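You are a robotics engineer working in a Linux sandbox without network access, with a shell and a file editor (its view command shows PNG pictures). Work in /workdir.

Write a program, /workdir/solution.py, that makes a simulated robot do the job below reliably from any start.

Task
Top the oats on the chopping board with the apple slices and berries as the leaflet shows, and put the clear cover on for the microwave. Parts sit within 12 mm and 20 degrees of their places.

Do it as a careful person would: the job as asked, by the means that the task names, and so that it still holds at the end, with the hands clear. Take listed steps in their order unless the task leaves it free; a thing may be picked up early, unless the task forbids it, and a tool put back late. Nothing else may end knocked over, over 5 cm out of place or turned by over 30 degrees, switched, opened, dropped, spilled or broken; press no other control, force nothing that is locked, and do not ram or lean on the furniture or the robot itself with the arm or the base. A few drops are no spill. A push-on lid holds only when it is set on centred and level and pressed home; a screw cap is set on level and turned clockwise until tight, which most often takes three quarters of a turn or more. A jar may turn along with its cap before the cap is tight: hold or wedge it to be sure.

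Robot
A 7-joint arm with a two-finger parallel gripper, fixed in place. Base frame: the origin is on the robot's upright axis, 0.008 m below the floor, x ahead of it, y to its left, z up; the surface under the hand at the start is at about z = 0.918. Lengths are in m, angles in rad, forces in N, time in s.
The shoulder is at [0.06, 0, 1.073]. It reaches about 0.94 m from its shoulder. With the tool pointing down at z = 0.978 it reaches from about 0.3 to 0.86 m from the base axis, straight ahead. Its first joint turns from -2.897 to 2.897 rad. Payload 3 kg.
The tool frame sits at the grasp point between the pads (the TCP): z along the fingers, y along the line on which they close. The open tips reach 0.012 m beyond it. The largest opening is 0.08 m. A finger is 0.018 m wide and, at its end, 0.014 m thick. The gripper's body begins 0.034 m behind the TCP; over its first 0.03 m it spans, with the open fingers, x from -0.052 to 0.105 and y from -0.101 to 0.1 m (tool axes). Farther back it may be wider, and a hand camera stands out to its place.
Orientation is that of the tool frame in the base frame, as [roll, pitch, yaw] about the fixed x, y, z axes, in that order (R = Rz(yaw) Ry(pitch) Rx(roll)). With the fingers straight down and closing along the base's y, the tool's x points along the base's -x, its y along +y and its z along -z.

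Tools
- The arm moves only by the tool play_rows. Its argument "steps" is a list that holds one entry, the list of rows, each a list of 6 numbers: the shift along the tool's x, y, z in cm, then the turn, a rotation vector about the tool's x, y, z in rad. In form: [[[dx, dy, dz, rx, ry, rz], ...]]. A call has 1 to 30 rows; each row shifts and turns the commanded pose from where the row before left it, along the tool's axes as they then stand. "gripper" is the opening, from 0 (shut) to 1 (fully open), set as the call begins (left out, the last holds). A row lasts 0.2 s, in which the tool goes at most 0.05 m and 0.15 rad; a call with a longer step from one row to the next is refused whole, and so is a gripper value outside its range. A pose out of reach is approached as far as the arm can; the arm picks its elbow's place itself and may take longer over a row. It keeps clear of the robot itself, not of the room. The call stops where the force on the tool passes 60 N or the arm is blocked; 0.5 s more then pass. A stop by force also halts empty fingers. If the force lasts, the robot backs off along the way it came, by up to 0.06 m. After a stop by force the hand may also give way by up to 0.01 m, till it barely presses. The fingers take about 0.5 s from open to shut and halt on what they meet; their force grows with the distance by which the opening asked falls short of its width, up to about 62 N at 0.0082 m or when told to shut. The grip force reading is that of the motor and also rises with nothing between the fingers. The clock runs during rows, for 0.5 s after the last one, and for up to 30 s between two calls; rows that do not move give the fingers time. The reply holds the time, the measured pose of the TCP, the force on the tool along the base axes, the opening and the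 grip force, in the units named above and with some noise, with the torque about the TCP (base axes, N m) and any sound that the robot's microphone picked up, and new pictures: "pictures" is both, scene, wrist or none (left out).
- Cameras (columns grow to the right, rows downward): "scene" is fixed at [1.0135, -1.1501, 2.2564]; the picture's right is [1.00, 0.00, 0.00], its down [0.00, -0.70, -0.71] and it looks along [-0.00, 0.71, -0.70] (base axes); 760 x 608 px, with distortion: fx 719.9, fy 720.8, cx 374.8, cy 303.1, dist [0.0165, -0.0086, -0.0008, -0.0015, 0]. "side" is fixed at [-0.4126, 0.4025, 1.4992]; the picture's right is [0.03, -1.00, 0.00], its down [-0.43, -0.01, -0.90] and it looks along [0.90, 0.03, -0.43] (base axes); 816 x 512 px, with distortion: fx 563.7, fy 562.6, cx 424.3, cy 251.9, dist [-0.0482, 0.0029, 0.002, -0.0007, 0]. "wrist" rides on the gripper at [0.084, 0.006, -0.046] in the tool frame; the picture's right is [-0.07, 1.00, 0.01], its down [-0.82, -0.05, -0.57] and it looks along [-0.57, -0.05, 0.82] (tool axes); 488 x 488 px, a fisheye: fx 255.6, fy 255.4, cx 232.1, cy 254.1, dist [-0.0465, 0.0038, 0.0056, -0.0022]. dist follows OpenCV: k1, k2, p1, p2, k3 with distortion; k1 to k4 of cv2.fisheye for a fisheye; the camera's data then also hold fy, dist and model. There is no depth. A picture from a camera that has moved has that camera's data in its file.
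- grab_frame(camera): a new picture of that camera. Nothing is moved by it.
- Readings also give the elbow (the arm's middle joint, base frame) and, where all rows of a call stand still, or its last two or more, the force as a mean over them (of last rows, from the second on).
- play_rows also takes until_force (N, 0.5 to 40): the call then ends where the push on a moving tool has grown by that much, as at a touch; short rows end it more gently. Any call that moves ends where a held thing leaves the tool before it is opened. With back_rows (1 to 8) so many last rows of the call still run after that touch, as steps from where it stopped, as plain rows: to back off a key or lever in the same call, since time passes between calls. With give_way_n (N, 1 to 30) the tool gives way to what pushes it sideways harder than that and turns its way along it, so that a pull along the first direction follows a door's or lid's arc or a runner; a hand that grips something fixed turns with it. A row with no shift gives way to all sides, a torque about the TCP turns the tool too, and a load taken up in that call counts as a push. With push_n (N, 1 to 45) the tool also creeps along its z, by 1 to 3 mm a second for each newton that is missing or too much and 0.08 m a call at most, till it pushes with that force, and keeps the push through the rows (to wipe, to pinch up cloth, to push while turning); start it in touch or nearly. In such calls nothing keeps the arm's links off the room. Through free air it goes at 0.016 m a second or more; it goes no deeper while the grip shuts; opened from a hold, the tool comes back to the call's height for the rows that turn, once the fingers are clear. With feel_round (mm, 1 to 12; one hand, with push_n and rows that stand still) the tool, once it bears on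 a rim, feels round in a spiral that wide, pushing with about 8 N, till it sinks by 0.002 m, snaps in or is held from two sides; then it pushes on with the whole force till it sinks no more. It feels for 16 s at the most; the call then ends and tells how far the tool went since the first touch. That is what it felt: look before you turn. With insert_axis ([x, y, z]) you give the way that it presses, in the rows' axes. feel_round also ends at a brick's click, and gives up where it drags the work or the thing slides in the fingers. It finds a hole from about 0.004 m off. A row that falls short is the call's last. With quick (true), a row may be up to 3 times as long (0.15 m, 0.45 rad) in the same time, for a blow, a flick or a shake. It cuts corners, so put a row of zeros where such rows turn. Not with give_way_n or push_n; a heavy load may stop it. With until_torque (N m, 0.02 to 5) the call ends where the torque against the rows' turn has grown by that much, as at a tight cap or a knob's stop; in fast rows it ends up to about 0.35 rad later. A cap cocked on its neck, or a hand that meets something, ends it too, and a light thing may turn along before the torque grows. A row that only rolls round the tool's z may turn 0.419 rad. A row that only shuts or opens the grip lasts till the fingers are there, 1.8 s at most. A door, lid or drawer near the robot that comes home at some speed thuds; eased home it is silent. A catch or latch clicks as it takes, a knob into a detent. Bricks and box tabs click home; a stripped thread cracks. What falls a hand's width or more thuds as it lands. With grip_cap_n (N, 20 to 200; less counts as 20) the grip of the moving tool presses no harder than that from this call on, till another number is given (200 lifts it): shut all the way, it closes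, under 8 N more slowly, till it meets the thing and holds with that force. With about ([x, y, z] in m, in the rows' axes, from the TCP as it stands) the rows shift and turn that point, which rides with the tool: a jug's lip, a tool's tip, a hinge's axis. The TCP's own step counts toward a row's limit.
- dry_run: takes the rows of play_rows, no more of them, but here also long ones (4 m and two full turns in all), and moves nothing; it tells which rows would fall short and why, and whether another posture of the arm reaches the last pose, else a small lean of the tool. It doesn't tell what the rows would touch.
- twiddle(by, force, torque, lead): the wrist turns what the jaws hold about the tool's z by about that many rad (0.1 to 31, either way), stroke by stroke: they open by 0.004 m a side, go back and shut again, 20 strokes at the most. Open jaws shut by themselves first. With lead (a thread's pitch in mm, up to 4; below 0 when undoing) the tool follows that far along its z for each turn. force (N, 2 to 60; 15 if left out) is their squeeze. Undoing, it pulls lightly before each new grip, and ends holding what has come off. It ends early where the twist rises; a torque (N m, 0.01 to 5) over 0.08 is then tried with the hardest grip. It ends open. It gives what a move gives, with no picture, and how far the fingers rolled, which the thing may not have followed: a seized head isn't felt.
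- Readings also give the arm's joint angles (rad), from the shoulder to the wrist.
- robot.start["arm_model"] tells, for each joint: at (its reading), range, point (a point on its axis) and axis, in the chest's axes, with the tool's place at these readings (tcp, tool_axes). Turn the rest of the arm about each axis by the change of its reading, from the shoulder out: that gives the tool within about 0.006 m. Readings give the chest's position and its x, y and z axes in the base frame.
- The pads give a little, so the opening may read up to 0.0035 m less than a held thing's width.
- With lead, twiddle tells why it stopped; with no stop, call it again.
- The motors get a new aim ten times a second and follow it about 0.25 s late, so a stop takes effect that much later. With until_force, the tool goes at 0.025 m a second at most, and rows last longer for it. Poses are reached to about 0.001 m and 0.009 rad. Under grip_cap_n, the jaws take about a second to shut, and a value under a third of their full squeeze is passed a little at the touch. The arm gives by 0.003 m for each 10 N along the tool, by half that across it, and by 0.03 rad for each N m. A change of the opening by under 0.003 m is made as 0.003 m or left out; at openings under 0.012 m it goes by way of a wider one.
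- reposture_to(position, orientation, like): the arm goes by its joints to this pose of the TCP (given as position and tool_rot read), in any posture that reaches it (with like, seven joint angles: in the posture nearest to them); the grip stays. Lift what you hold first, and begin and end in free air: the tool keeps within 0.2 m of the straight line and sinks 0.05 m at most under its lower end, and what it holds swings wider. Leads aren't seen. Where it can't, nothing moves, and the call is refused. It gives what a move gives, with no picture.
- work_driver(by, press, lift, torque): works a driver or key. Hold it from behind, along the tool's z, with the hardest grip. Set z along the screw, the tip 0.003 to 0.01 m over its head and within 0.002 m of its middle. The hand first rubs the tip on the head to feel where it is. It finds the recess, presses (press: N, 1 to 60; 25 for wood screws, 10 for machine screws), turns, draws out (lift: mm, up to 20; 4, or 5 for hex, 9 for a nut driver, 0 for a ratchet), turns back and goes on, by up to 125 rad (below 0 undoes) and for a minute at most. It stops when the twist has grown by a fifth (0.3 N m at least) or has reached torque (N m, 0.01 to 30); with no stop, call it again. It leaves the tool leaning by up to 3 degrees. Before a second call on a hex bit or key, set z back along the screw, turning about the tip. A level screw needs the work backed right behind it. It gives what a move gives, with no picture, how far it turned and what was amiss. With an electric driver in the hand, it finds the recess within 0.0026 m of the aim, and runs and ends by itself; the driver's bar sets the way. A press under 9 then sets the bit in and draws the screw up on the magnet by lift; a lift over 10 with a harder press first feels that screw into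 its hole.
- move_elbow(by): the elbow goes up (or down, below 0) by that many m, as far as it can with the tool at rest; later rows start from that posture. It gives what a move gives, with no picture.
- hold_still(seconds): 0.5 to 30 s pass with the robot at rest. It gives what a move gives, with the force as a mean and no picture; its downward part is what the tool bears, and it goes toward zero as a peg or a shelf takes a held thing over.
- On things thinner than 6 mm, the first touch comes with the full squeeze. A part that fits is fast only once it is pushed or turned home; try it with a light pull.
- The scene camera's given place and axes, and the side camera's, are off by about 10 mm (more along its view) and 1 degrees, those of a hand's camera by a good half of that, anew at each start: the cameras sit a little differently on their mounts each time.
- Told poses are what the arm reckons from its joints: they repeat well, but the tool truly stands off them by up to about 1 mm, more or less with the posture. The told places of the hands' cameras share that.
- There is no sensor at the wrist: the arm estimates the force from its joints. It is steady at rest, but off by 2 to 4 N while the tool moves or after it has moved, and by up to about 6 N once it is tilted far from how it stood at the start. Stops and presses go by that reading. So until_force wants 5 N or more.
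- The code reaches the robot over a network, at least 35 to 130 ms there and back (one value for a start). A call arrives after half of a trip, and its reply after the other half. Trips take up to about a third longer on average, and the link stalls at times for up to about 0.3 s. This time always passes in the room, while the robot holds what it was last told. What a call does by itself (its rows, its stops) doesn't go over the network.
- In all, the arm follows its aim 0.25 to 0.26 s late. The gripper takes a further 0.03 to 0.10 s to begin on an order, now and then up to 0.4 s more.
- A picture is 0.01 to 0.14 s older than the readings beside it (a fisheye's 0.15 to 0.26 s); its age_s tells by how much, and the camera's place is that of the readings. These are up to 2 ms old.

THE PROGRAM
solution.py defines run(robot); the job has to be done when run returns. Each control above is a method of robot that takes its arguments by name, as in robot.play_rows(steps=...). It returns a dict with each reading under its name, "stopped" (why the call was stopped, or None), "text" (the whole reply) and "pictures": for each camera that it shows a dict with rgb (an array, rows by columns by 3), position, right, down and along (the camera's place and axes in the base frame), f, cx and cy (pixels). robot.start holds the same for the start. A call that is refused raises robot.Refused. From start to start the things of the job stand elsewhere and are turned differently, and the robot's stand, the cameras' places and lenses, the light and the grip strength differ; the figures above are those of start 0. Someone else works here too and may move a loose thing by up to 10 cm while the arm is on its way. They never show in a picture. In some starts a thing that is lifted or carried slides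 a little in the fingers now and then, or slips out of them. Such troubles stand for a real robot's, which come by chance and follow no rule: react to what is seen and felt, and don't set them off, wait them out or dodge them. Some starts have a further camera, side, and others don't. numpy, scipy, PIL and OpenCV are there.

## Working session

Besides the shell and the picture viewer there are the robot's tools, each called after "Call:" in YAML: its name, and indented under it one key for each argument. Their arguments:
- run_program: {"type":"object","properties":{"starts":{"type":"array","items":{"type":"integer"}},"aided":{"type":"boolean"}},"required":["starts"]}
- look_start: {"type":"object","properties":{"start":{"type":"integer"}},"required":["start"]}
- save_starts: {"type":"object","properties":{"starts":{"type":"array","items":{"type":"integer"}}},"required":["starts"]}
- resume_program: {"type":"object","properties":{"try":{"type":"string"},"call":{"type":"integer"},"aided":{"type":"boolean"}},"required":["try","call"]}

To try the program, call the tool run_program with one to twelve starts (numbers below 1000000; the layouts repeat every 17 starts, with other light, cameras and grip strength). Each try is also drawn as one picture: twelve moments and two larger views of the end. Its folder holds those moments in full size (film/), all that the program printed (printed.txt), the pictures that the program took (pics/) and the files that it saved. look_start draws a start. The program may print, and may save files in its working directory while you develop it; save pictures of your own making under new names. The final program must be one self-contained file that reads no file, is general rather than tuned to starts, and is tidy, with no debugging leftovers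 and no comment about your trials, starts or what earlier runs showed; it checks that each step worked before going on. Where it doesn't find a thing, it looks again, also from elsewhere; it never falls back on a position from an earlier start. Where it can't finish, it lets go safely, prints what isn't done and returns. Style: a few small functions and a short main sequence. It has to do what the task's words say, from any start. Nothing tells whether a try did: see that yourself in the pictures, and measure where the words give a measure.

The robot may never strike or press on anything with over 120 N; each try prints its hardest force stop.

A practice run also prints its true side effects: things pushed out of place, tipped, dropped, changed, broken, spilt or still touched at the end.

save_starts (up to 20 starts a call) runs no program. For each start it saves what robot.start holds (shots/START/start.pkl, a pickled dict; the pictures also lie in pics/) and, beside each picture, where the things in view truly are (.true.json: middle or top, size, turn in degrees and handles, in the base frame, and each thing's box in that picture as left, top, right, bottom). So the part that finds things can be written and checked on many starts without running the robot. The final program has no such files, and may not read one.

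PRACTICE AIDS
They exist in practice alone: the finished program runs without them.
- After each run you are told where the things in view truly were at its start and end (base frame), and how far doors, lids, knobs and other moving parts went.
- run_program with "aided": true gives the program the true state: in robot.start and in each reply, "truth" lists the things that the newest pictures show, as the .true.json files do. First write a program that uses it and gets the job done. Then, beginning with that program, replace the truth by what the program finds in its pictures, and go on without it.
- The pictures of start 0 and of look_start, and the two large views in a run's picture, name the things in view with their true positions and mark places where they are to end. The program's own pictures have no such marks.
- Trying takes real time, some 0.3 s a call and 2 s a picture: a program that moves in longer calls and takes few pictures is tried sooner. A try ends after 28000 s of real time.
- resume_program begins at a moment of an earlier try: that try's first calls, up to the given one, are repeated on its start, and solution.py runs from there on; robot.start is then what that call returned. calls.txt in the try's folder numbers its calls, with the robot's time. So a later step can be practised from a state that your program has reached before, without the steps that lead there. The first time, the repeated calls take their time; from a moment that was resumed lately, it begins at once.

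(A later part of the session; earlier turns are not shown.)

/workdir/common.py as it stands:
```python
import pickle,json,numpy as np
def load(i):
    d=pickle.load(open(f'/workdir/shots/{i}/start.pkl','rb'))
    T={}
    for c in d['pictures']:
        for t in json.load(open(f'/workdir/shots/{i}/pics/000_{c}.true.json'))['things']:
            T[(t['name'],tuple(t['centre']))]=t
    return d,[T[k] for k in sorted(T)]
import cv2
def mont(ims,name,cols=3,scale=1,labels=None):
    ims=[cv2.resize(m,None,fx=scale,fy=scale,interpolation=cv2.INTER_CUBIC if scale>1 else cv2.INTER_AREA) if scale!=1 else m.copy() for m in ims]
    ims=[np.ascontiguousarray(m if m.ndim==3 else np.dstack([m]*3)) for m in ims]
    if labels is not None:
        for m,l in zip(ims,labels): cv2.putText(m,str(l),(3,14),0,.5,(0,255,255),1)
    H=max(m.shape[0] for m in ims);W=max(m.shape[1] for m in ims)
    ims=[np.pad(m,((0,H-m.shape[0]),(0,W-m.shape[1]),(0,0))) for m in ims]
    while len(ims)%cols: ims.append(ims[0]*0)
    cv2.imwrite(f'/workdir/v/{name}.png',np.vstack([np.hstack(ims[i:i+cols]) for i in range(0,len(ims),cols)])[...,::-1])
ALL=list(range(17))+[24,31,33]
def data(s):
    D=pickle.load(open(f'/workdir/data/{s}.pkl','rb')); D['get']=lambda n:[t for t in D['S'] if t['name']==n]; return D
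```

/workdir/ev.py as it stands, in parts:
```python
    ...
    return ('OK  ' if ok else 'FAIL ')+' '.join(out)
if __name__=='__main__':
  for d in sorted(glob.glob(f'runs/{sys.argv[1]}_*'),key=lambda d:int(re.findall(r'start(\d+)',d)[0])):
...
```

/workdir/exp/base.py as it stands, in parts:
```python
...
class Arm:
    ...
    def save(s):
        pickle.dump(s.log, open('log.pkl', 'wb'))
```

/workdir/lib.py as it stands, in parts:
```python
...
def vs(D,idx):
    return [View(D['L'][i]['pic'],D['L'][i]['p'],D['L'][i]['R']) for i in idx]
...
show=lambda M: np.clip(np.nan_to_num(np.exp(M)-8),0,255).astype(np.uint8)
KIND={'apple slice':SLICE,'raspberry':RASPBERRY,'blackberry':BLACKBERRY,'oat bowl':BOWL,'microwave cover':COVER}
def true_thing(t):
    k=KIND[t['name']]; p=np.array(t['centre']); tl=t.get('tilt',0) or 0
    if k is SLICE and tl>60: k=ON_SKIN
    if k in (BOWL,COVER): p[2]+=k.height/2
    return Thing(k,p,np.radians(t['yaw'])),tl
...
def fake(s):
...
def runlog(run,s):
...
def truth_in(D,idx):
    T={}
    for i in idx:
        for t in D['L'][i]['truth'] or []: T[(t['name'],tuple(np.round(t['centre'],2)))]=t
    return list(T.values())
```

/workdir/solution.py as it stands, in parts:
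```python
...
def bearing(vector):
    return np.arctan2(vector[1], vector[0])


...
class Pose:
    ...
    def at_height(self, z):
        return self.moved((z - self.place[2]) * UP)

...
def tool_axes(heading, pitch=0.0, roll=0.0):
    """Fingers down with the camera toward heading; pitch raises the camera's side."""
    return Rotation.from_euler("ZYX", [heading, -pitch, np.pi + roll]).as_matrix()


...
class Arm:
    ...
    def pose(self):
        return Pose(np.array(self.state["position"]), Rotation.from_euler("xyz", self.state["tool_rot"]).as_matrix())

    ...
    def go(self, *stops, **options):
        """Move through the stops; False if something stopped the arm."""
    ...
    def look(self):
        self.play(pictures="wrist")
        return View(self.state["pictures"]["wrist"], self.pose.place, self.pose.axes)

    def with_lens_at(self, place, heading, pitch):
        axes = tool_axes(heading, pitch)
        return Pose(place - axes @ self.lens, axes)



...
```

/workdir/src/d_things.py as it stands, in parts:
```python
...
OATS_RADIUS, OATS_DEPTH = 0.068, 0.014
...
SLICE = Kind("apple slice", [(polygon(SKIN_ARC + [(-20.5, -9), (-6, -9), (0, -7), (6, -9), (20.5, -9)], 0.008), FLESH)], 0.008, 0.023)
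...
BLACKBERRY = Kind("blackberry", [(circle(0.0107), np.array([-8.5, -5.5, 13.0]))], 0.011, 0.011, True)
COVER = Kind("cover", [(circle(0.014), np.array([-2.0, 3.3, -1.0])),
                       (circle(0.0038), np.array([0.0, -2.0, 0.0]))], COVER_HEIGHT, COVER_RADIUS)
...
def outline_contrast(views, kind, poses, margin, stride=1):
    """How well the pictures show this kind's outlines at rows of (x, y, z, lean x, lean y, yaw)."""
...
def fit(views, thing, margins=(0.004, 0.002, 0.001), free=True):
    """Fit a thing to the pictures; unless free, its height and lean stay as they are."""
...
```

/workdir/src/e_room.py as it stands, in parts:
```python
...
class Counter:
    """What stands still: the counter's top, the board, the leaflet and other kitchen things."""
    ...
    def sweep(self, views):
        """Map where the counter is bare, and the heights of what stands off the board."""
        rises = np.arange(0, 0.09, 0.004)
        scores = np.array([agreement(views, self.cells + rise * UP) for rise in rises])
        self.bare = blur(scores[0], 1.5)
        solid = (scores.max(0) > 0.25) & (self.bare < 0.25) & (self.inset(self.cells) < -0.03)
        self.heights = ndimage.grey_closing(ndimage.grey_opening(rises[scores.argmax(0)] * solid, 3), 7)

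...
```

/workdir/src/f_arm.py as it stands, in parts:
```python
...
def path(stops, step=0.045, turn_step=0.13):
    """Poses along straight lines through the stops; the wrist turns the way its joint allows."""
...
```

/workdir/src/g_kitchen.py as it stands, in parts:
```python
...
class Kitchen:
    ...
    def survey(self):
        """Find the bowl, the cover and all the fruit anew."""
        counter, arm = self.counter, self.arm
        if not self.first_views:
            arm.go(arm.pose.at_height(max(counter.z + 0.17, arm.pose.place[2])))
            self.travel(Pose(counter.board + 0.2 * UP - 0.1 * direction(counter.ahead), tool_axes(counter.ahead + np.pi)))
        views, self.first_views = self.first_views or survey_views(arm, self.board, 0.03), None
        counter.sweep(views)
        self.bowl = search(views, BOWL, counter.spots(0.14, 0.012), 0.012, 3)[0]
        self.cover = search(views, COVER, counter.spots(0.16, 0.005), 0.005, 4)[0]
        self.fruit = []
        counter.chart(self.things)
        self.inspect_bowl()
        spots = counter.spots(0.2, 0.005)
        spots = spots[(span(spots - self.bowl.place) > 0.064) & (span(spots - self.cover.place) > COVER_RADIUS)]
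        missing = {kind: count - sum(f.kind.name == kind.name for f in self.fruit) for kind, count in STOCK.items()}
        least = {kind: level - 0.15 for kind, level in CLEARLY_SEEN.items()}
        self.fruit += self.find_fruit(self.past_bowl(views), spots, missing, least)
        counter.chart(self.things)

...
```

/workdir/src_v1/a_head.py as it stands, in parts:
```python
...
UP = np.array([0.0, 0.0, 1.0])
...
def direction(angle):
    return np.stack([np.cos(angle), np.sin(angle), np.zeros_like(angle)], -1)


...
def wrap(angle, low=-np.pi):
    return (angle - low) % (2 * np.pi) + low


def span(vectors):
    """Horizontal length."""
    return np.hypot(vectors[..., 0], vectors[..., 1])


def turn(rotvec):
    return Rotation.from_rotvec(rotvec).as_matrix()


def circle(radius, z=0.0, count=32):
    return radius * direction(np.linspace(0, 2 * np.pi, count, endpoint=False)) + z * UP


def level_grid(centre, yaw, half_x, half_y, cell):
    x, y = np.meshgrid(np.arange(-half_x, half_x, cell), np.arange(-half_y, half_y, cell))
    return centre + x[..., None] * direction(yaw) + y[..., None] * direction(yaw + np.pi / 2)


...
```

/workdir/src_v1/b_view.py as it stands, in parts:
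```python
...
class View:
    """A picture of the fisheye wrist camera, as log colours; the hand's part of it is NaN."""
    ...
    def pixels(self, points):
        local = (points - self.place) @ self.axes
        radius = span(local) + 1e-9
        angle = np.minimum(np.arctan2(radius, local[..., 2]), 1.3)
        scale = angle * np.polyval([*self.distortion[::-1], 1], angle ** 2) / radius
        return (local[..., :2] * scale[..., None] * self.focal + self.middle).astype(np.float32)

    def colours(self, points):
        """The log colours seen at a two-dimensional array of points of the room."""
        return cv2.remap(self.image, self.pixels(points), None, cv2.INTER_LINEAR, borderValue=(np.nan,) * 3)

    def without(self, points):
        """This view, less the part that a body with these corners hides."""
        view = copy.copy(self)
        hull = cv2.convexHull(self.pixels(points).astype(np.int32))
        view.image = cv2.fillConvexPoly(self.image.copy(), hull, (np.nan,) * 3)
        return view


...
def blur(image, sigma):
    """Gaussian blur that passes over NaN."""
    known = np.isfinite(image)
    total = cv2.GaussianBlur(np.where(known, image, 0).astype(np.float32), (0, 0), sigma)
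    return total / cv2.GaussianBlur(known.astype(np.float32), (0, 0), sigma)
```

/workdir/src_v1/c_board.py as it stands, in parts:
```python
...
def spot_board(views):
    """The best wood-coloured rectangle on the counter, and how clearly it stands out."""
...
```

```bash
cd /workdir && cat > t11.py <<'EOF'
from lib import *
from multiprocessing import Pool
import os
def case(c):
    f=f'data/case_{"_".join(map(str,c))}.pkl'
    if c[0]=='d':
        k,D=fake(c[1]); return k.counter,vs(D,range(14)),D['S']
    D=runlog(c[0],c[1]); idx=D['surveys'][c[2]]; V=vs(D,idx); C=Counter.__new__(Counter)
    if not os.path.exists(f):
        V0=vs(D,range(D['surveys'][0][-1]+1)); View.mount_error=np.zeros(6); C=Counter(V0,spot_board(V0[:3])[0]); C.sweep(V); pickle.dump(vars(C),open(f,'wb'))
    vars(C).update(pickle.load(open(f,'rb'))); return C,V,truth_in(D,idx)
CASES=[('d',s) for s in ALL]+[('015',11,3),('015',11,4),('015',11,5),('015',5,1),('015',14,3),('015',6,1)]
def ranks(V,kind,spots,P,margin,ny,stride):
    poses=np.concatenate([np.c_[spots+kind.height*UP,np.tile([0,0,y],(len(spots),1))] for y in np.arange(ny)*np.pi/6])
    sc=np.concatenate([outline_contrast(V,kind,p,margin,stride) for p in np.array_split(poses,len(poses)//4000+1)]); out=[]; nf=0; fs=[]
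    for i in range(40):
        j=sc.argmax(); p=poses[j]; s=sc[j]; sc[span(poses-p)<max(kind.radius,.016)]=-9
        d=span(P-p[:3])
        if d.min()<.008: out.append(f'{nf}:{s:.2f}'); P=np.delete(P,d.argmin(),0)
        else: nf+=1; fs.append(s)
        if not len(P): break
    return ' '.join(out)+' MISS'*len(P)
def job(c):
    C,V,T=case(c); B=true_thing([t for t in T if t['name']=='oat bowl'][0])[0]; V=[v.without(B.hull) for v in V]; cv=np.array([t for t in T if t['name']=='microwave cover'][0]['centre'])
    spots=C.spots(.2,.005); spots=spots[(span(spots-B.place)>.064)&(span(spots-cv)>.081)]; o=f'{c} n{len(spots)}'
    for n,kind,cfgs in (('apple slice',SLICE,[(.004,6,3),(.005,12,3)]),('blackberry',BLACKBERRY,[(.004,1,3)])):
        P=np.array([t['centre'] for t in T if t['name']==n and span(t['centre']-B.place)>.064])
        for cfg in cfgs:
            t0=time.time()
            if len(P): o+=' | '+ranks(V,kind,spots,P,*cfg)+f' ({time.time()-t0:.0f}s)'
    return o
if __name__=='__main__':
    for o in Pool(2).imap(job,CASES): print(o)
EOF
export OMP_NUM_THREADS=1 OPENBLAS_NUM_THREADS=1; time python3 t11.py
```

```text
('d', 0) n12183 | 0:0.96 0:0.79 0:0.68 (2s) | 0:0.97 0:0.95 0:0.91 (3s) | 0:0.97 0:0.96 0:0.94 (0s)
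('d', 1) n10910 | 0:0.84 0:0.79 0:0.63 (2s) | 0:0.94 0:0.90 0:0.84 (3s) | 0:0.98 0:0.97 0:0.96 (0s)
('d', 2) n10086 | 0:0.78 0:0.72 0:0.64 (1s) | 0:0.94 0:0.86 0:0.80 (3s) | 0:0.99 0:0.98 0:0.98 (0s)
('d', 3) n10628 | 0:0.79 0:0.72 0:0.61 (1s) | 0:0.89 0:0.85 0:0.78 (3s) | 0:1.00 0:0.93 0:0.91 (0s)
('d', 4) n10024 | 0:0.86 0:0.81 0:0.65 (1s) | 0:0.86 0:0.85 0:0.84 (3s) | 0:0.91 0:0.90 0:0.89 (0s)
('d', 5) n9600 | 0:0.94 0:0.79 0:0.69 (1s) | 0:0.99 0:0.98 0:0.94 (3s) | 0:0.97 0:0.93 0:0.93 (0s)
('d', 6) n10361 | 0:0.85 0:0.73 0:0.71 (1s) | 0:0.98 0:0.96 0:0.82 (3s) | 0:0.98 0:0.98 0:0.93 (0s)
('d', 7) n9030 | 0:0.76 0:0.75 1:0.54 (1s) | 0:0.93 0:0.80 0:0.69 (3s) | 0:0.99 0:0.99 0:0.98 (0s)
('d', 8) n9979 | 0:0.98 0:0.81 1:0.46 (1s) | 0:0.98 0:0.97 0:0.76 (3s) | 0:0.99 0:0.98 0:0.98 (0s)
('d', 9) n10860 | 0:0.73 0:0.70 0:0.62 (1s) | 0:0.93 0:0.91 0:0.89 (3s) | 0:0.99 0:0.98 0:0.98 (0s)
('d', 10) n9187 | 0:0.96 0:0.87 0:0.63 (1s) | 0:0.97 0:0.93 0:0.91 (3s) | 0:0.98 0:0.97 0:0.73 (0s)
('d', 11) n11887 | 0:0.97 0:0.79 0:0.75 (2s) | 0:0.97 0:0.90 0:0.89 (3s) | 0:0.99 0:0.97 0:0.94 (0s)
('d', 12) n10026 | 0:0.98 0:0.87 0:0.81 (1s) | 0:0.98 0:0.97 0:0.95 (3s) | 0:1.00 0:1.00 0:0.99 (0s)
('d', 13) n12469 | 0:0.98 0:0.78 0:0.57 (2s) | 0:0.98 0:0.94 0:0.90 (3s) | 0:1.00 0:1.00 0:1.00 (0s)
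('d', 14) n8904 | 0:0.98 0:0.85 0:0.74 (1s) | 0:0.97 0:0.97 0:0.92 (3s) | 0:0.94 0:0.85 1:0.71 (0s)
('d', 15) n9866 | 0:0.96 0:0.86 0:0.60 (1s) | 0:0.96 0:0.96 0:0.62 (3s) | 0:0.98 0:0.97 0:0.96 (0s)
('d', 16) n11056 | 0:0.92 0:0.73 0:0.66 (2s) | 0:0.92 0:0.86 0:0.79 (3s) | 0:0.93 0:0.93 0:0.90 (0s)
('d', 24) n10206 | 0:0.79 0:0.63 0:0.58 (1s) | 0:0.93 0:0.82 0:0.81 (3s) | 0:1.00 0:0.99 0:0.98 (0s)
('d', 31) n8723 | 0:0.97 0:0.92 0:0.60 (1s) | 0:0.99 0:0.98 0:0.98 (3s) | 0:0.98 0:0.95 0:0.84 (0s)
('d', 33) n11350 | 0:0.91 0:0.71 0:0.67 (2s) | 0:0.91 0:0.89 0:0.74 (3s) | 0:0.98 0:0.91 0:0.85 (0s)
('015', 11, 3) n17097 | 20:0.40 (2s) | 0:0.90 (3s) | 0:0.99 0:0.98 0:0.96 (0s)
('015', 11, 4) n16344 |  MISS (2s) | 0:0.94 (3s) | 0:0.99 0:0.97 0:0.91 (0s)
('015', 11, 5) n16447 | 31:0.40 (2s) | 0:0.93 (3s) | 0:0.99 0:0.96 0:0.95 (0s)
('015', 5, 1) n14555 | 0:0.99 0:0.99 1:0.94 (0s)
('015', 14, 3) n11730 | 0:0.85 (0s)
('015', 6, 1) n14109 | 0:0.89 0:0.84 2:0.71 (1s) | 0:0.98 0:0.95 0:0.95 (3s) | 0:0.98 0:0.97 0:0.91 (0s)
real	1m40.049s
user	3m7.372s
sys	0m3.998s
```

```bash
cd /workdir && rm -f v/*.png; python3 - <<'EOF'
from lib import *
D=runlog('015',7); ims=[];lab=[]
def crop(i,t,z):
    v=vs(D,[i])[0]; c=np.array(t['centre'])+z*UP
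    px=v.pixels(c[None])[0]; m=cv2.getRectSubPix(v.rgb,(110,110),tuple(map(float,px))); ims.append(m); lab.append(f"{i} t{t['tilt']}")
for i in (17,18,19,20): crop(i,[t for t in D['L'][i]['truth'] if t['name']=='apple slice' and abs(t['centre'][0]-.688)<.01][0],0)
for i in (25,26,27,28): crop(i,[t for t in D['L'][i]['truth'] if t['name']=='apple slice' and t['tilt']==90][0],0)
for i in (32,33,34,35): crop(i,[t for t in D['L'][i]['truth'] if t['name']=='apple slice' and t['tilt']==180][0],0)
mont(ims,'faces',4,2.6,lab)
EOF
```

```text
(no output)
```

View /workdir/v/faces.png

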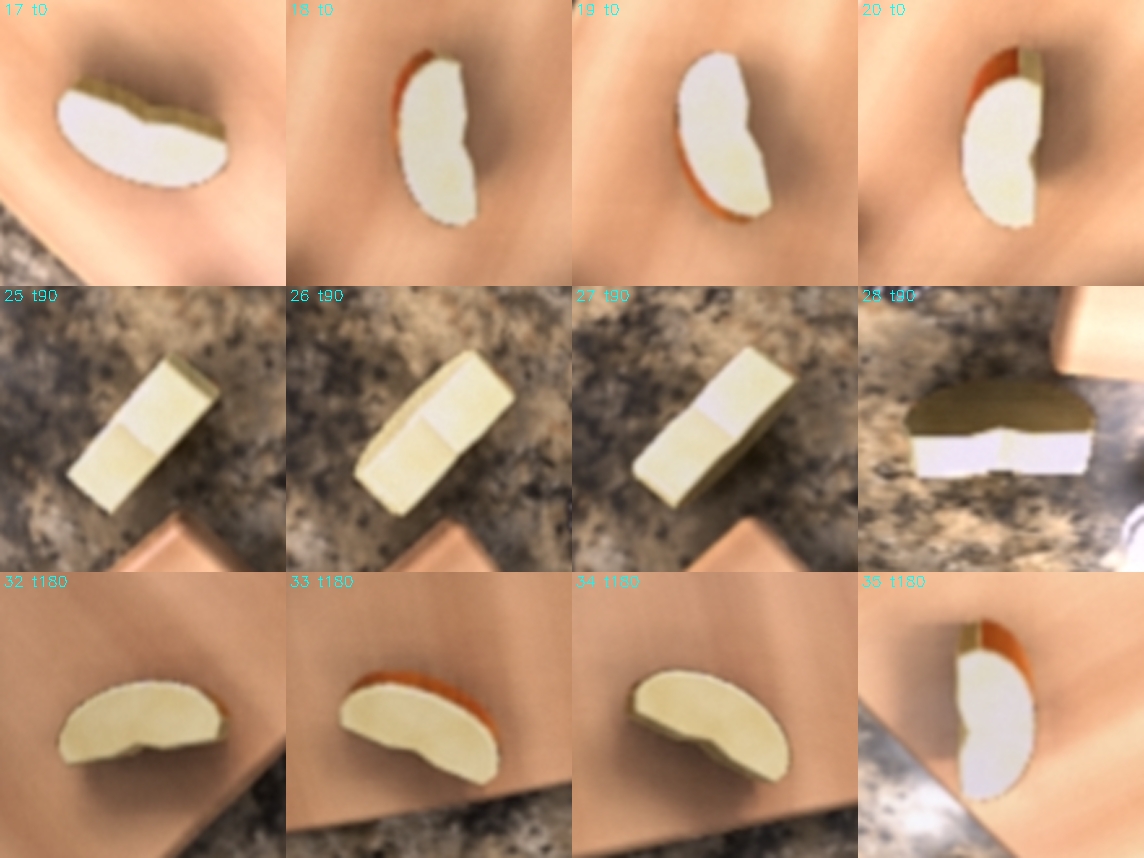

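```bash
cd /workdir && rm -f v/*.png; python3 - <<'EOF'
from lib import *
from t11 import case
C,V,T=case(('015',14,3)); D=runlog('015',14); ims=[]
for i in (111,112,113,114):
    v=vs(D,[i])[0]; m=v.rgb.copy()
    left=direction(C.ahead+np.pi/2)
    P=np.array([C.leaflet_foot+C.z*UP+left*u+h*(UP+C.leaflet_slope*direction(C.ahead)) for u in np.arange(-.25,.25,.01) for h in (0,.05)])
    for p in v.pixels(P): cv2.circle(m,tuple(map(int,p)),1,(0,255,0),-1)
    ims.append(m)
print(C.leaflet_foot,C.leaflet_slope,np.degrees(C.ahead),[t for t in T if t['name']=='leaflet'])
mont(ims,'a',2,1.3)
EOF
```

```text
[0.418 0.694 0.   ] 0.5699999999999997 50.32903364259112 [{'name': 'leaflet', 'centre': [0.49, 0.768, 1.037], 'size': [0.435, 0.199, 0.275], 'yaw': -39.0, 'tilt': 0, 'foot_top_z': [0.9, 1.175]}]
```

View /workdir/v/a.png

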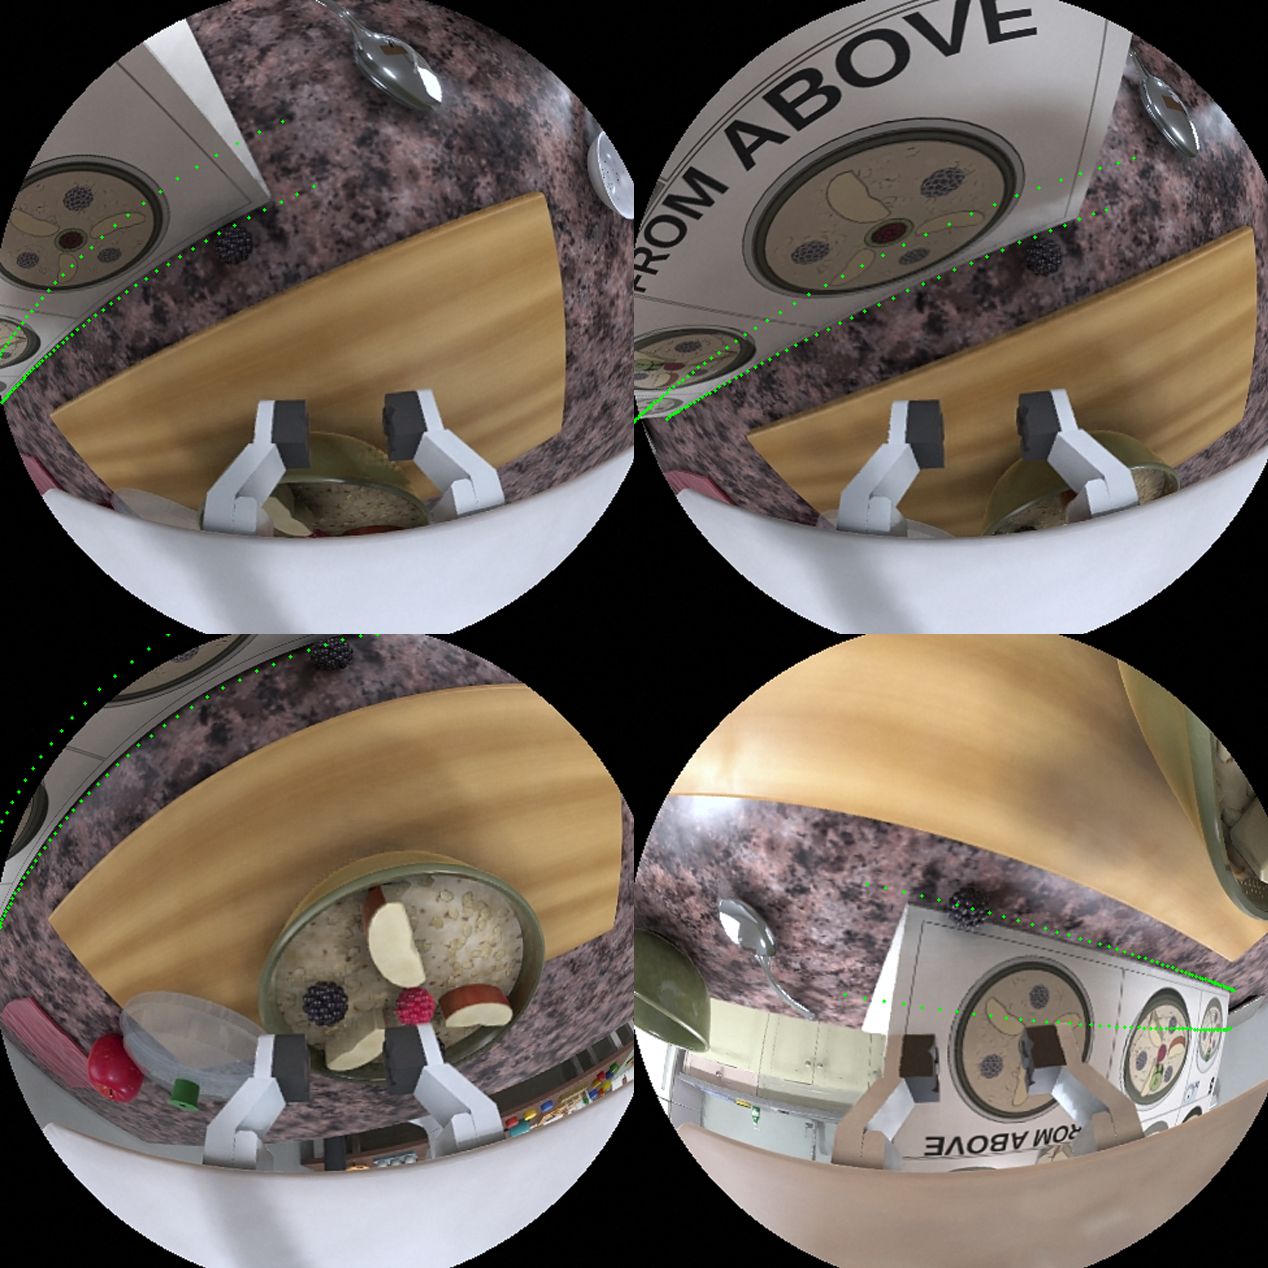

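```bash
cd /workdir && rm -f v/*.png
python3 - <<'EOF'
from lib import *
ims=[];lab=[]
for s in ALL:
    D=data(s); View.mount_error=D['fix']; t=D['get']('oat bowl')[0]; B=true_thing(t)[0]
    print(s,int(t['yaw']-D['get']('chopping board')[0]['yaw']),int(D['get']('leaflet')[0]['yaw']-D['get']('chopping board')[0]['yaw']),end=' | ')
    idx=[i for i,l in enumerate(D['L']) if l['tag'][0]=='oat bowl']
    if t['tilt']: continue
    g=level_grid(B.place-OATS_DEPTH*UP,B.yaw,.075,.075,.0005)
    ims.append(show(np.nanmean([v.colours(g) for v in vs(D,idx)],0))[::-1]); lab.append(s)
mont(ims[:12],'a',4,1,lab)
EOF
```

```text
0 -19 0 | 1 0 -1 | 2 6 -3 | 3 0 -1 | 4 18 -1 | 5 8 1 | 6 6 0 | 7 13 5 | 8 -5 0 | 9 -5 0 | 10 8 0 | 11 10 0 | 12 -102 0 | 13 91 1 | 14 8 0 | 15 0 3 | 16 -105 0 | 24 13 5 | 31 8 0 | 33 -106 0 | 
```

View /workdir/v/a.png

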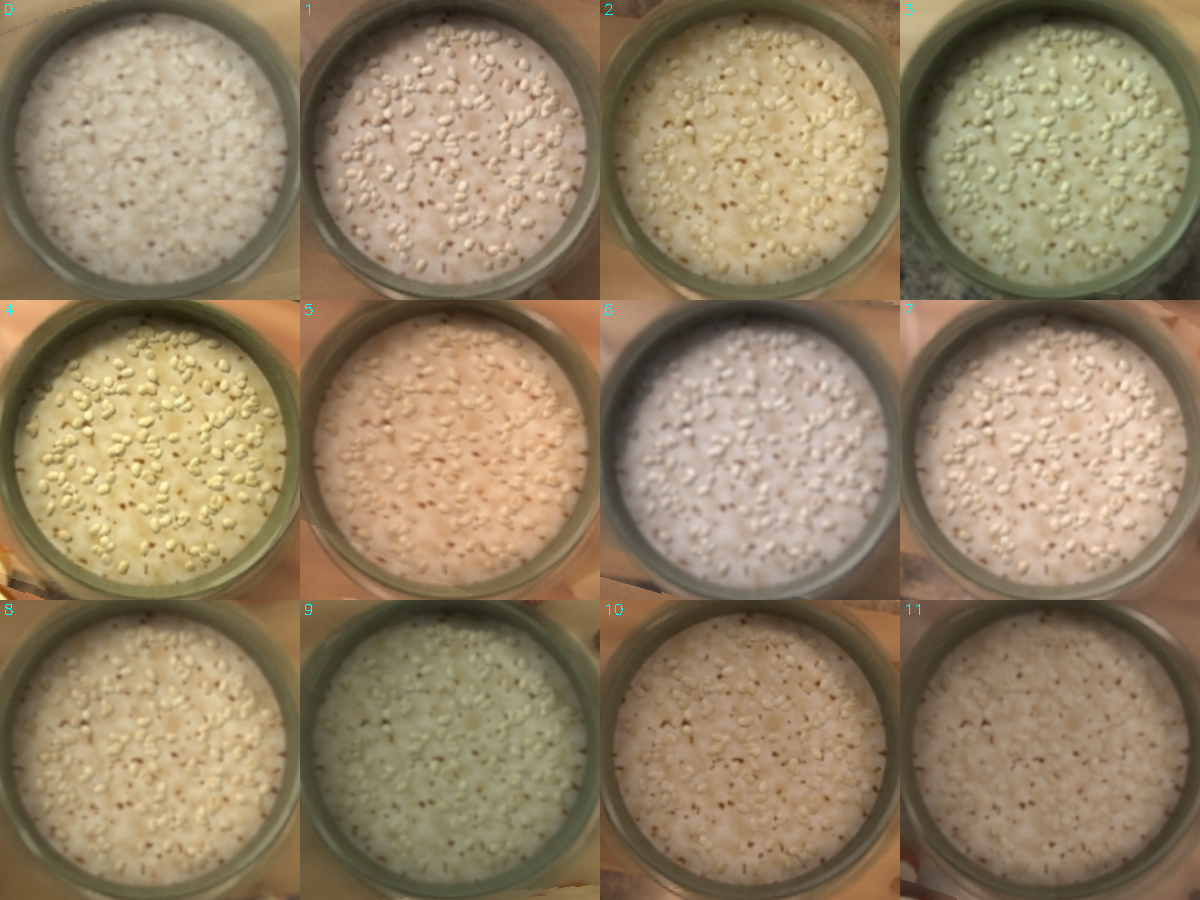

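```bash
cd /workdir && rm -f v/*.png; python3 - <<'EOF'
from lib import *
from t11 import case
M=[]
for s in ALL:
    D=data(s); View.mount_error=D['fix']; t=D['get']('oat bowl')[0]; B=true_thing(t)[0]
    if t['tilt']: continue
    V=vs(D,[i for i,l in enumerate(D['L']) if l['tag'][0]=='oat bowl']); B2=fit(V,B,(.002,.0015),False)
    g=level_grid(B2.place-OATS_DEPTH*UP,B.yaw,.075,.075,.00025)
    M.append(np.nanmean([v.colours(g) for v in V],0))
M=np.nanmean(M,0); np.save('data/oats.npy',M)
C,V,T=case(('015',14,3)); D=runlog('015',14)
right=direction(C.ahead-np.pi/2); up=UP+C.leaflet_slope*direction(C.ahead); up/=np.linalg.norm(up)
def sheet(x0,x1,y0,y1,c): 
    x,y=np.meshgrid(np.arange(x0,x1,c),np.arange(y1,y0,-c)); return C.leaflet_foot+C.z*UP+x[...,None]*right+y[...,None]*up
a=vs(D,[112])[0].colours(sheet(.07,.19,0.005,.125,.0002))
def en(m,k=2): 
    mu=np.nanmedian(m[200:400,200:400],(0,1)); return np.clip(np.nan_to_num(140+(m-mu)*140*k),0,255).astype(np.uint8)
mont([en(M[::-1]),en(a,3)],'a',2)
EOF
```

```text
(no output)
```

View /workdir/v/a.png

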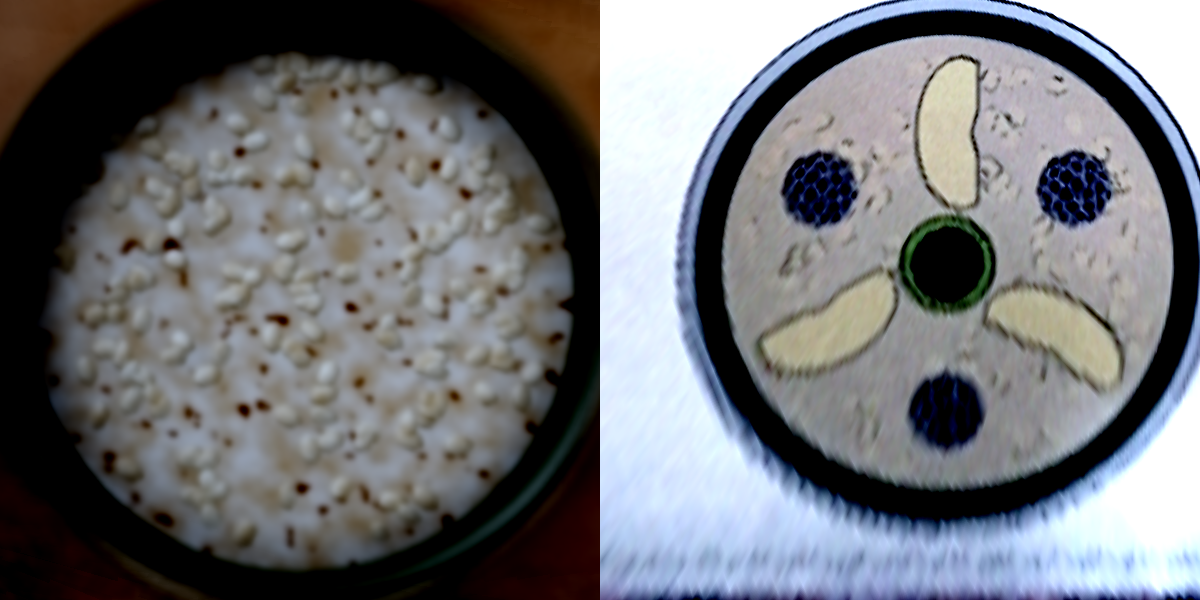

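```bash
cd /workdir
python3 - <<'EOF'
from lib import *
for s in ALL:
    D=data(s); print(s,[(t['name'][0],t['tilt'],[round(x*1000) for x in t['size']],round(1000*(t['centre'][2]-t['foot_top_z'][0]))) for t in D['S'] if 'berry' in t['name'] and (t['tilt'] or s==0)])
EOF
cat > exp/e12.py <<'EOF'

import pickle
def run(robot):
    arm=Arm(robot); T=robot.start['truth']; out=[]
    bowl=np.array([t for t in T if t['name']=='oat bowl'][0]['centre'])
    for b in [t for t in T if 'berry' in t['name']]:
        c=np.array(b['centre']); arm.go(arm.pose.at_height(1.1))
        h0=bearing(c-bowl)
        for k,(dh,pitch,dist) in enumerate([(0,-.5,.07),(0,.1,.075),(1.2,-.1,.08),(-1.2,-.1,.08),(np.pi,0,.085)]):
            A=tool_axes(h0+dh,pitch); look=A@np.array([-.3,0,.95]); p=arm.with_lens_at(c-dist*look,h0+dh,pitch)
            arm.go(arm.pose.at_height(1.08),p.at_height(1.08)); arm.go(p,until_force=6); arm.look()
            out.append(dict(pic=arm.state['pictures']['wrist'],p=arm.pose.place,R=arm.pose.axes,b=b))
    arm.go(arm.pose.at_height(1.1))
    pickle.dump(dict(L=out),open('out.pkl','wb'))
EOF
cat src/[a-f]_*.py exp/e12.py > solution.py
```

```text
0 [('b', 0, [22, 21, 22], 11), ('b', 0, [22, 21, 22], 11), ('b', 51, [22, 21, 22], 19), ('r', 0, [21, 20, 21], 11)]
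1 [('b', 90, [22, 21, 22], 15)]
2 [('b', 51, [22, 21, 22], 15)]
3 []
4 [('b', 90, [22, 21, 22], 16)]
5 []
6 [('b', 90, [22, 21, 22], 15), ('r', 129, [21, 20, 21], 18)]
7 []
8 []
9 []
10 []
11 [('b', 129, [22, 21, 22], 19)]
12 []
13 []
14 [('b', 129, [22, 21, 22], 18)]
15 [('b', 129, [22, 21, 22], 18), ('r', 129, [21, 20, 21], 18)]
16 []
24 []
31 [('b', 129, [22, 21, 22], 18)]
33 []
```

Call:
run_program:
  starts: [6]
  aided: true

```text
start 6: the program ran to its end; ended at 223 s after 88 calls; force stops 0; side effects: none; picture: runs/018_start6/film.png
truly, at the start (base frame, m): oat bowl middle [0.489, 0.421, 0.956], turned -37.0 degrees; apple slice middle [0.61, 0.264, 0.931], turned 77.0 degrees; blackberry middle [0.541, 0.189, 0.92], turned -41.0 degrees; apple slice middle [0.686, 0.426, 0.918], turned -65.0 degrees; blackberry middle [0.378, 0.363, 0.921], turned 115.0 degrees; apple slice middle [0.533, 0.528, 0.931], turned -67.0 degrees; blackberry middle [0.335, 0.399, 0.921], turned -137.0 degrees; raspberry middle [0.75, 0.325, 0.92], turned 30.0 degrees; microwave cover middle [0.361, 0.541, 0.956], turned -35.0 degrees; chopping board middle [0.474, 0.445, 0.916], turned -43.0 degrees; apple middle [0.207, 0.616, 0.942], turned -124.0 degrees; leaflet middle [0.516, 0.738, 1.035], turned -43.0 degrees
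truly, at the end (base frame, m): oat bowl middle [0.499, 0.423, 0.956], turned -37.0 degrees; apple slice middle [0.61, 0.264, 0.931], turned 77.0 degrees; blackberry middle [0.541, 0.189, 0.92], turned -41.0 degrees; apple slice middle [0.686, 0.426, 0.918], turned -65.0 degrees; blackberry middle [0.378, 0.363, 0.921], turned 115.0 degrees; apple slice middle [0.533, 0.528, 0.931], turned -67.0 degrees; blackberry middle [0.335, 0.399, 0.921], turned -137.0 degrees; raspberry middle [0.75, 0.325, 0.92], turned 30.0 degrees; microwave cover middle [0.361, 0.541, 0.956], turned -35.0 degrees; quarter-cup measure middle [0.836, 0.302, 0.921], turned 10.0 degrees; small plastic cup middle [0.839, 0.224, 0.928], turned -153.0 degrees; half-cup measure middle [0.929, 0.221, 0.926], turned 83.0 degrees; breakfast bowl middle [0.89, 0.446, 0.943], turned -124.0 degrees; spoon middle [0.742, 0.541, 0.918], turned -86.0 degrees; sifter lid middle [1.044, 0.347, 0.959], turned -116.0 degrees; cinnamon shaker middle [1.044, 0.347, 0.933], turned -116.0 degrees
```

```bash
cd /workdir && rm -f v/*.png; python3 - <<'EOF'
from lib import *
D=pickle.load(open('runs/018_start6/out.pkl','rb')); View.mount_error=data(6)['fix']; ims=[];lab=[]
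for i,l in enumerate(D['L']):
    v=vs(D,[i])[0]; c=np.array(l['b']['centre']); s=v.place-c; d=np.linalg.norm(s); s/=d
    x=np.cross(UP,s); x/=np.linalg.norm(x); y=np.cross(s,x); u,w=np.meshgrid(np.linspace(-.016,.016,240),np.linspace(.016,-.016,240))
    m=cv2.remap(v.rgb,v.pixels(c+u[...,None]*x+w[...,None]*y),None,cv2.INTER_CUBIC)
    m=(255*(m/255.)**.6).astype(np.uint8); ims.append(m); lab.append(f"t{l['b']['tilt']} el{np.degrees(np.arcsin(s[2])):.0f} az{np.degrees(bearing(s))-l['b']['yaw']:.0f} d{d*1000:.0f}")
mont(ims,'a',5,1,lab)
EOF
```

```text
(no output)
```

View /workdir/v/a.png

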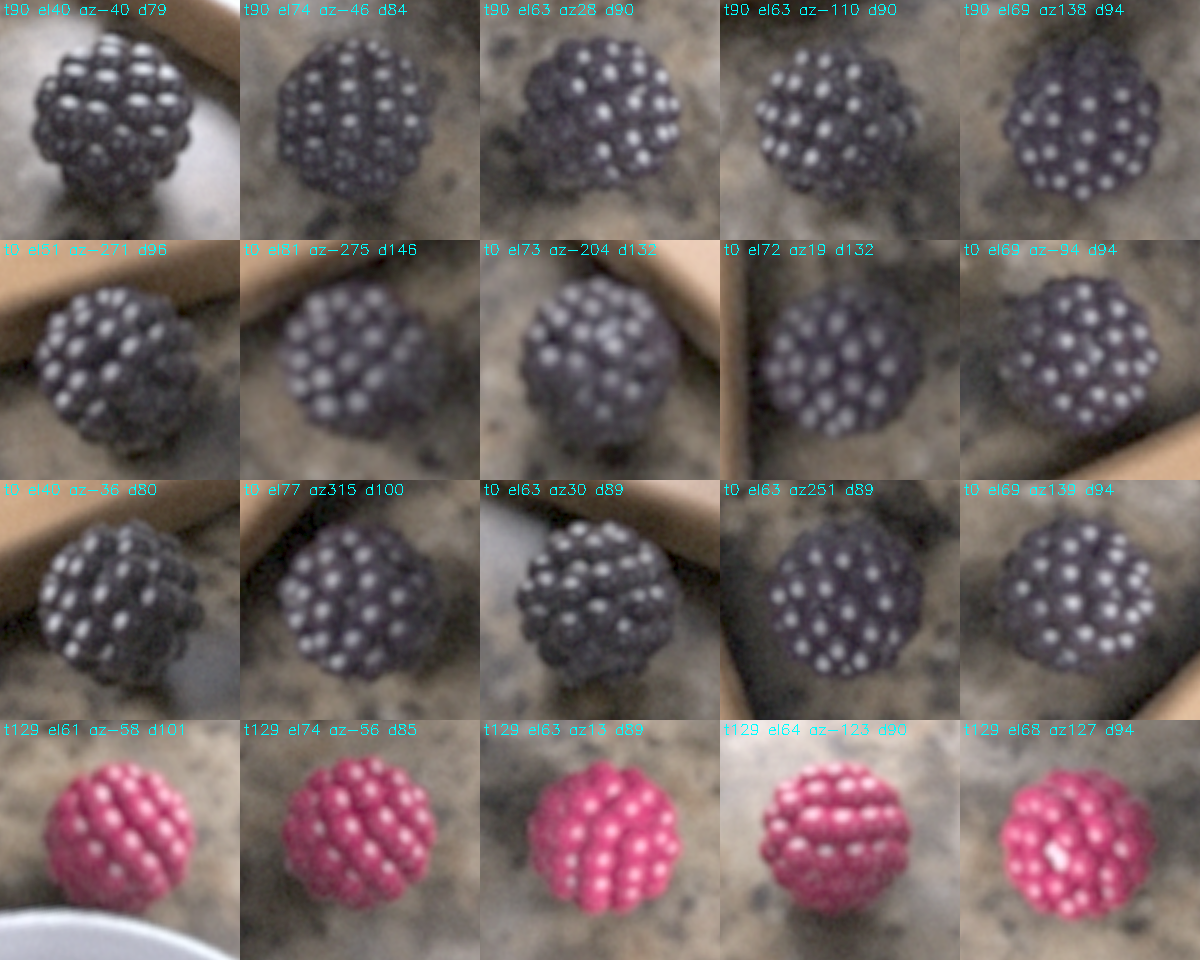

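```bash
cd /workdir
cat > t12.py <<'EOF'
from lib import *
M=np.load('data/oats.npy'); b=M[...,2]-.5*M[...,0]; d=blur(b,10)-blur(b,2.5)
y,x=np.nonzero((d==ndimage.maximum_filter(d,15))); r=np.hypot(x-300,y-300)/4; k=r<63; x,y=x[k],y[k]; o=np.argsort(-d[y,x])[:24]
SP=np.round(np.c_[x[o]-300,y[o]-300]/4*2)/2; print(SP.tolist(),d[y[o],x[o]].round(2))
S=np.c_[SP/1000,[-OATS_DEPTH]*len(SP)]
def turn_of(V,B,w):
    yaws=np.arange(360)*np.pi/180
    pts=(S[:,None]+np.r_[[np.zeros(3)],circle(.003,0,6)]).reshape(-1,3)
    P=B.place+pts@(turn([*B.lean,0])@turn(yaws[:,None]*UP)).swapaxes(1,2)
    c=np.array([(v.colours(P)@w).reshape(360,len(S),7) for v in V])
    sc=np.nan_to_num(np.nanmean(np.tanh((np.sort(c[...,1:],-1)[...,1]-c[...,0])/.1),0)).clip(0).mean(1)
    i=sc.argmax(); far=abs(wrap(yaws-yaws[i]))>.15
    return f"{np.degrees(wrap(yaws[i]-B.yaw)):.0f} {sc[i]:.2f}/{sc[far].max():.2f}"
W=[np.array(w) for w in ([0,0,1.],[-.5,0,1],[-.5,.5,.5])]
for s in ALL:
    D=data(s); View.mount_error=D['fix']; t=D['get']('oat bowl')[0]; B=true_thing(t)[0]
    V=vs(D,[i for i,l in enumerate(D['L']) if l['tag'][0]=='oat bowl']); B2=fit(V,B,(.01,.005,.003,.0015) if t['tilt'] else (.002,.0015),bool(t['tilt']))
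    print(s,t['tilt'],*[turn_of(V,B2,w) for w in W],sep=' | ')
for run,s in (('015',5),('015',6),('015',7),('014',1),('014',13),('015',11)):
    D=runlog(run,s); n=len(D['L']); ib=[i for i,l in enumerate(D['L']) if 'inspect_bowl' in l['tag']][-3:]
    for idx in (ib,range(n-3,n))[:1 if s==11 else 2]:
        V=vs(D,idx); B=true_thing([t for t in truth_in(D,idx) if t['name']=='oat bowl'][0])[0]; B2=fit(V,B,(.002,.0015),False); B3=fit(V,B,(.005,.003,.0015))
        print(run,s,(B2.place-B.place)*1000,'%.2f'%B2.quality,(B3.place-B.place)*1000,*[turn_of(V,B2,w) for w in W],sep=' | ')
    if s!=11:
      for t in truth_in(D,idx):
        if t['name'] in KIND and t['name']!='oat bowl':
            T=true_thing(t)[0]; T.yaw+=np.pi*(t['tilt']==180); T.kind=KIND[t['name']]; F=fit(V,T,(.002,.0015),T.kind is COVER); print('   ',T.kind.name[0],((F.place-T.place)*1000).round(1),'%.2f'%F.quality,end='')
    print()
EOF
python3 t12.py
```

```text
[[-4.5, -5.0], [-32.5, 14.0], [-14.0, -28.0], [13.0, -2.0], [34.0, 33.5], [0.0, -47.0], [41.0, 26.0], [-15.0, 37.0], [38.5, -24.0], [-42.5, 14.0], [-9.5, -26.5], [-28.0, -28.5], [15.0, -21.0], [4.0, 34.0], [-29.0, 5.0], [-9.0, -17.0], [-48.0, -39.5], [25.0, 41.0], [-11.0, 29.0], [3.0, -13.0], [50.5, 2.0], [19.0, 26.0], [6.0, -53.0], [17.0, -7.0]] [0.36 0.36 0.35 0.31 0.29 0.28 0.27 0.26 0.25 0.24 0.23 0.22 0.22 0.19 0.19 0.19 0.19 0.19 0.18 0.17 0.17 0.17 0.16 0.16]
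0 | 0 | 0 0.95/0.21 | 0 0.89/0.16 | 0 0.87/0.15
1 | 0 | 0 0.98/0.31 | 0 0.97/0.27 | 0 0.96/0.26
2 | 0 | 0 1.00/0.27 | 0 1.00/0.23 | 0 0.99/0.22
3 | 0 | 0 0.99/0.28 | 0 0.96/0.24 | 0 0.93/0.22
4 | 0 | 0 1.00/0.31 | 0 1.00/0.28 | 0 0.99/0.26
5 | 0 | 0 0.96/0.23 | 0 0.94/0.18 | 0 0.92/0.17
6 | 0 | 0 0.86/0.23 | 0 0.77/0.18 | 0 0.75/0.17
7 | 0 | 0 0.99/0.25 | 0 0.96/0.21 | 0 0.94/0.20
8 | 0 | 0 1.00/0.25 | 0 0.98/0.22 | 0 0.97/0.20
9 | 0 | 0 1.00/0.23 | 0 0.98/0.20 | 0 0.96/0.18
10 | 0 | 0 1.00/0.25 | 0 0.99/0.22 | 0 0.98/0.21
11 | 0 | 0 0.99/0.20 | 0 0.97/0.17 | 0 0.95/0.17
12 | 0 | 0 0.97/0.23 | 0 0.95/0.19 | 0 0.94/0.18
13 | 14 | 2 0.39/0.25 | 2 0.37/0.21 | 2 0.35/0.20
14 | 0 | 0 1.00/0.23 | 0 1.00/0.21 | 0 0.99/0.19
15 | 0 | 0 0.97/0.20 | 0 0.95/0.17 | 0 0.94/0.16
16 | 11 | -2 0.21/0.20 | -2 0.19/0.16 | -2 0.18/0.14
24 | 0 | 0 0.99/0.26 | 0 0.98/0.22 | 0 0.97/0.20
31 | 0 | 0 1.00/0.28 | 0 0.99/0.22 | 0 0.97/0.21
33 | 16 | -124 0.19/0.19 | -124 0.16/0.16 | -1 0.16/0.14
015 | 5 | [-1.055 -1.129  0.   ] | 0.78 | [ 0.234 -0.318  0.377] | -1 0.65/0.22 | -1 0.65/0.20 | 0 0.61/0.19
015 | 5 | [-0.186 -1.267  0.   ] | 0.42 | [-0.063 -0.879 -0.406] | 0 0.31/0.07 | 0 0.24/0.05 | 0 0.20/0.05
    a [0.5 0.5 0. ] 0.78    b [ 0.2 -0.3  0. ] 0.65    a [ 1.  -0.5  0. ] 0.73    b [ 0.4 -0.1  0. ] 0.69    a [ 0.6 -0.6  0. ] 0.79    b [-0.2 -0.5  0. ] 0.60    r [ 0.6 -0.3  0. ] 0.02    c [ 0.1 -0.3 -0.6] 0.93
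015 | 6 | [ 0.19  -1.612 -0.   ] | 0.72 | [ 0.642 -0.931 -0.929] | 0 0.47/0.14 | 0 0.42/0.10 | 0 0.39/0.10
015 | 6 | [ 0.428 -0.845 -0.   ] | 0.41 | [-1.502  3.371  7.277] | 1 0.04/0.02 | -48 0.02/0.02 | 1 0.03/0.02
    a [-0.5 -0.1  0. ] 0.56    b [-0.5 -1.5  0. ] 0.33    a [ 0.1 -0.2  0. ] 0.60    b [ 0.3 -1.1 -0. ] 0.60    a [ 0.6 -0.3  0. ] 0.54    b [-0.5 -0.4 -0. ] 0.54    r [-0.5 -0.7  0. ] -0.09    c [-0.1 -0.4 -0.8] 0.96
015 | 7 | [-0.626 -1.056  0.   ] | 0.76 | [-0.756  0.251 -1.277] | 0 0.68/0.19 | 0 0.67/0.18 | 0 0.65/0.16
015 | 7 | [-0.7  -1.23  0.  ] | 0.37 | [-0.481  3.247 13.589] | 0 0.05/0.04 | 73 0.03/0.03 | 0 0.06/0.02
    a [ 0.6 -1.8  0. ] 0.20    b [ 0.2 -1.2  0. ] 0.24    a [ 0.8 -0.3 -0. ] 0.32    b [ 0.4 -1.8  0. ] 0.52    a [ 0.3 -0.8  0. ] 0.49    b [ 0.6 -1.2  0. ] 0.54    r [ 1.4 -0.1  0. ] -0.09    c [-0.2 -1.3  0.3] 0.95
014 | 1 | [ 0.139 -0.225  0.   ] | 0.74 | [-0.692 -1.689 -0.948] | 0 0.51/0.22 | 0 0.49/0.16 | 0 0.46/0.16
014 | 1 | [0.15  4.233 0.   ] | 0.39 | [ 0.067  4.89  12.698] | -59 0.05/0.04 | -59 0.04/0.03 | -59 0.03/0.02
    a [0.5 0.9 0. ] 0.40    b [ 0.5 -1.   0. ] 0.45    a [0.4 0.8 0. ] 0.34    b [ 0.4 -0.2  0. ] 0.64    a [-0.3  0.5  0. ] 0.42    b [-0.3  0.4  0. ] 0.68    r [0.1 0.3 0. ] -0.05    c [ 0.1 -0.2 -0.5] 0.94
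014 | 13 | [-0.448 -0.77   0.   ] | 0.75 | [-1.618 -0.479 -0.95 ] | -1 0.43/0.16 | -1 0.42/0.15 | -1 0.37/0.13
014 | 13 | [-0.35  -0.987  0.   ] | 0.39 | [ 0.372  0.422 12.226] | 0 0.20/0.05 | 0 0.11/0.04 | 0 0.13/0.04
    a [ 0.  -1.4  0. ] 0.60    b [-0.3 -0.8  0. ] 0.58    a [-1.1 -0.1  0. ] 0.59    b [-0.3 -1.5  0. ] 0.54    a [ 0.6 -0.5  0. ] 0.61    b [-0.5 -0.9  0. ] 0.66    r [-0.9 -0.8  0. ] -0.03    c [-0.4 -0.2 -0.5] 0.93
015 | 11 | [-0.347  1.22   0.   ] | 0.79 | [-0.432  1.565  0.706] | 0 0.88/0.16 | 0 0.86/0.15 | 0 0.85/0.14
```

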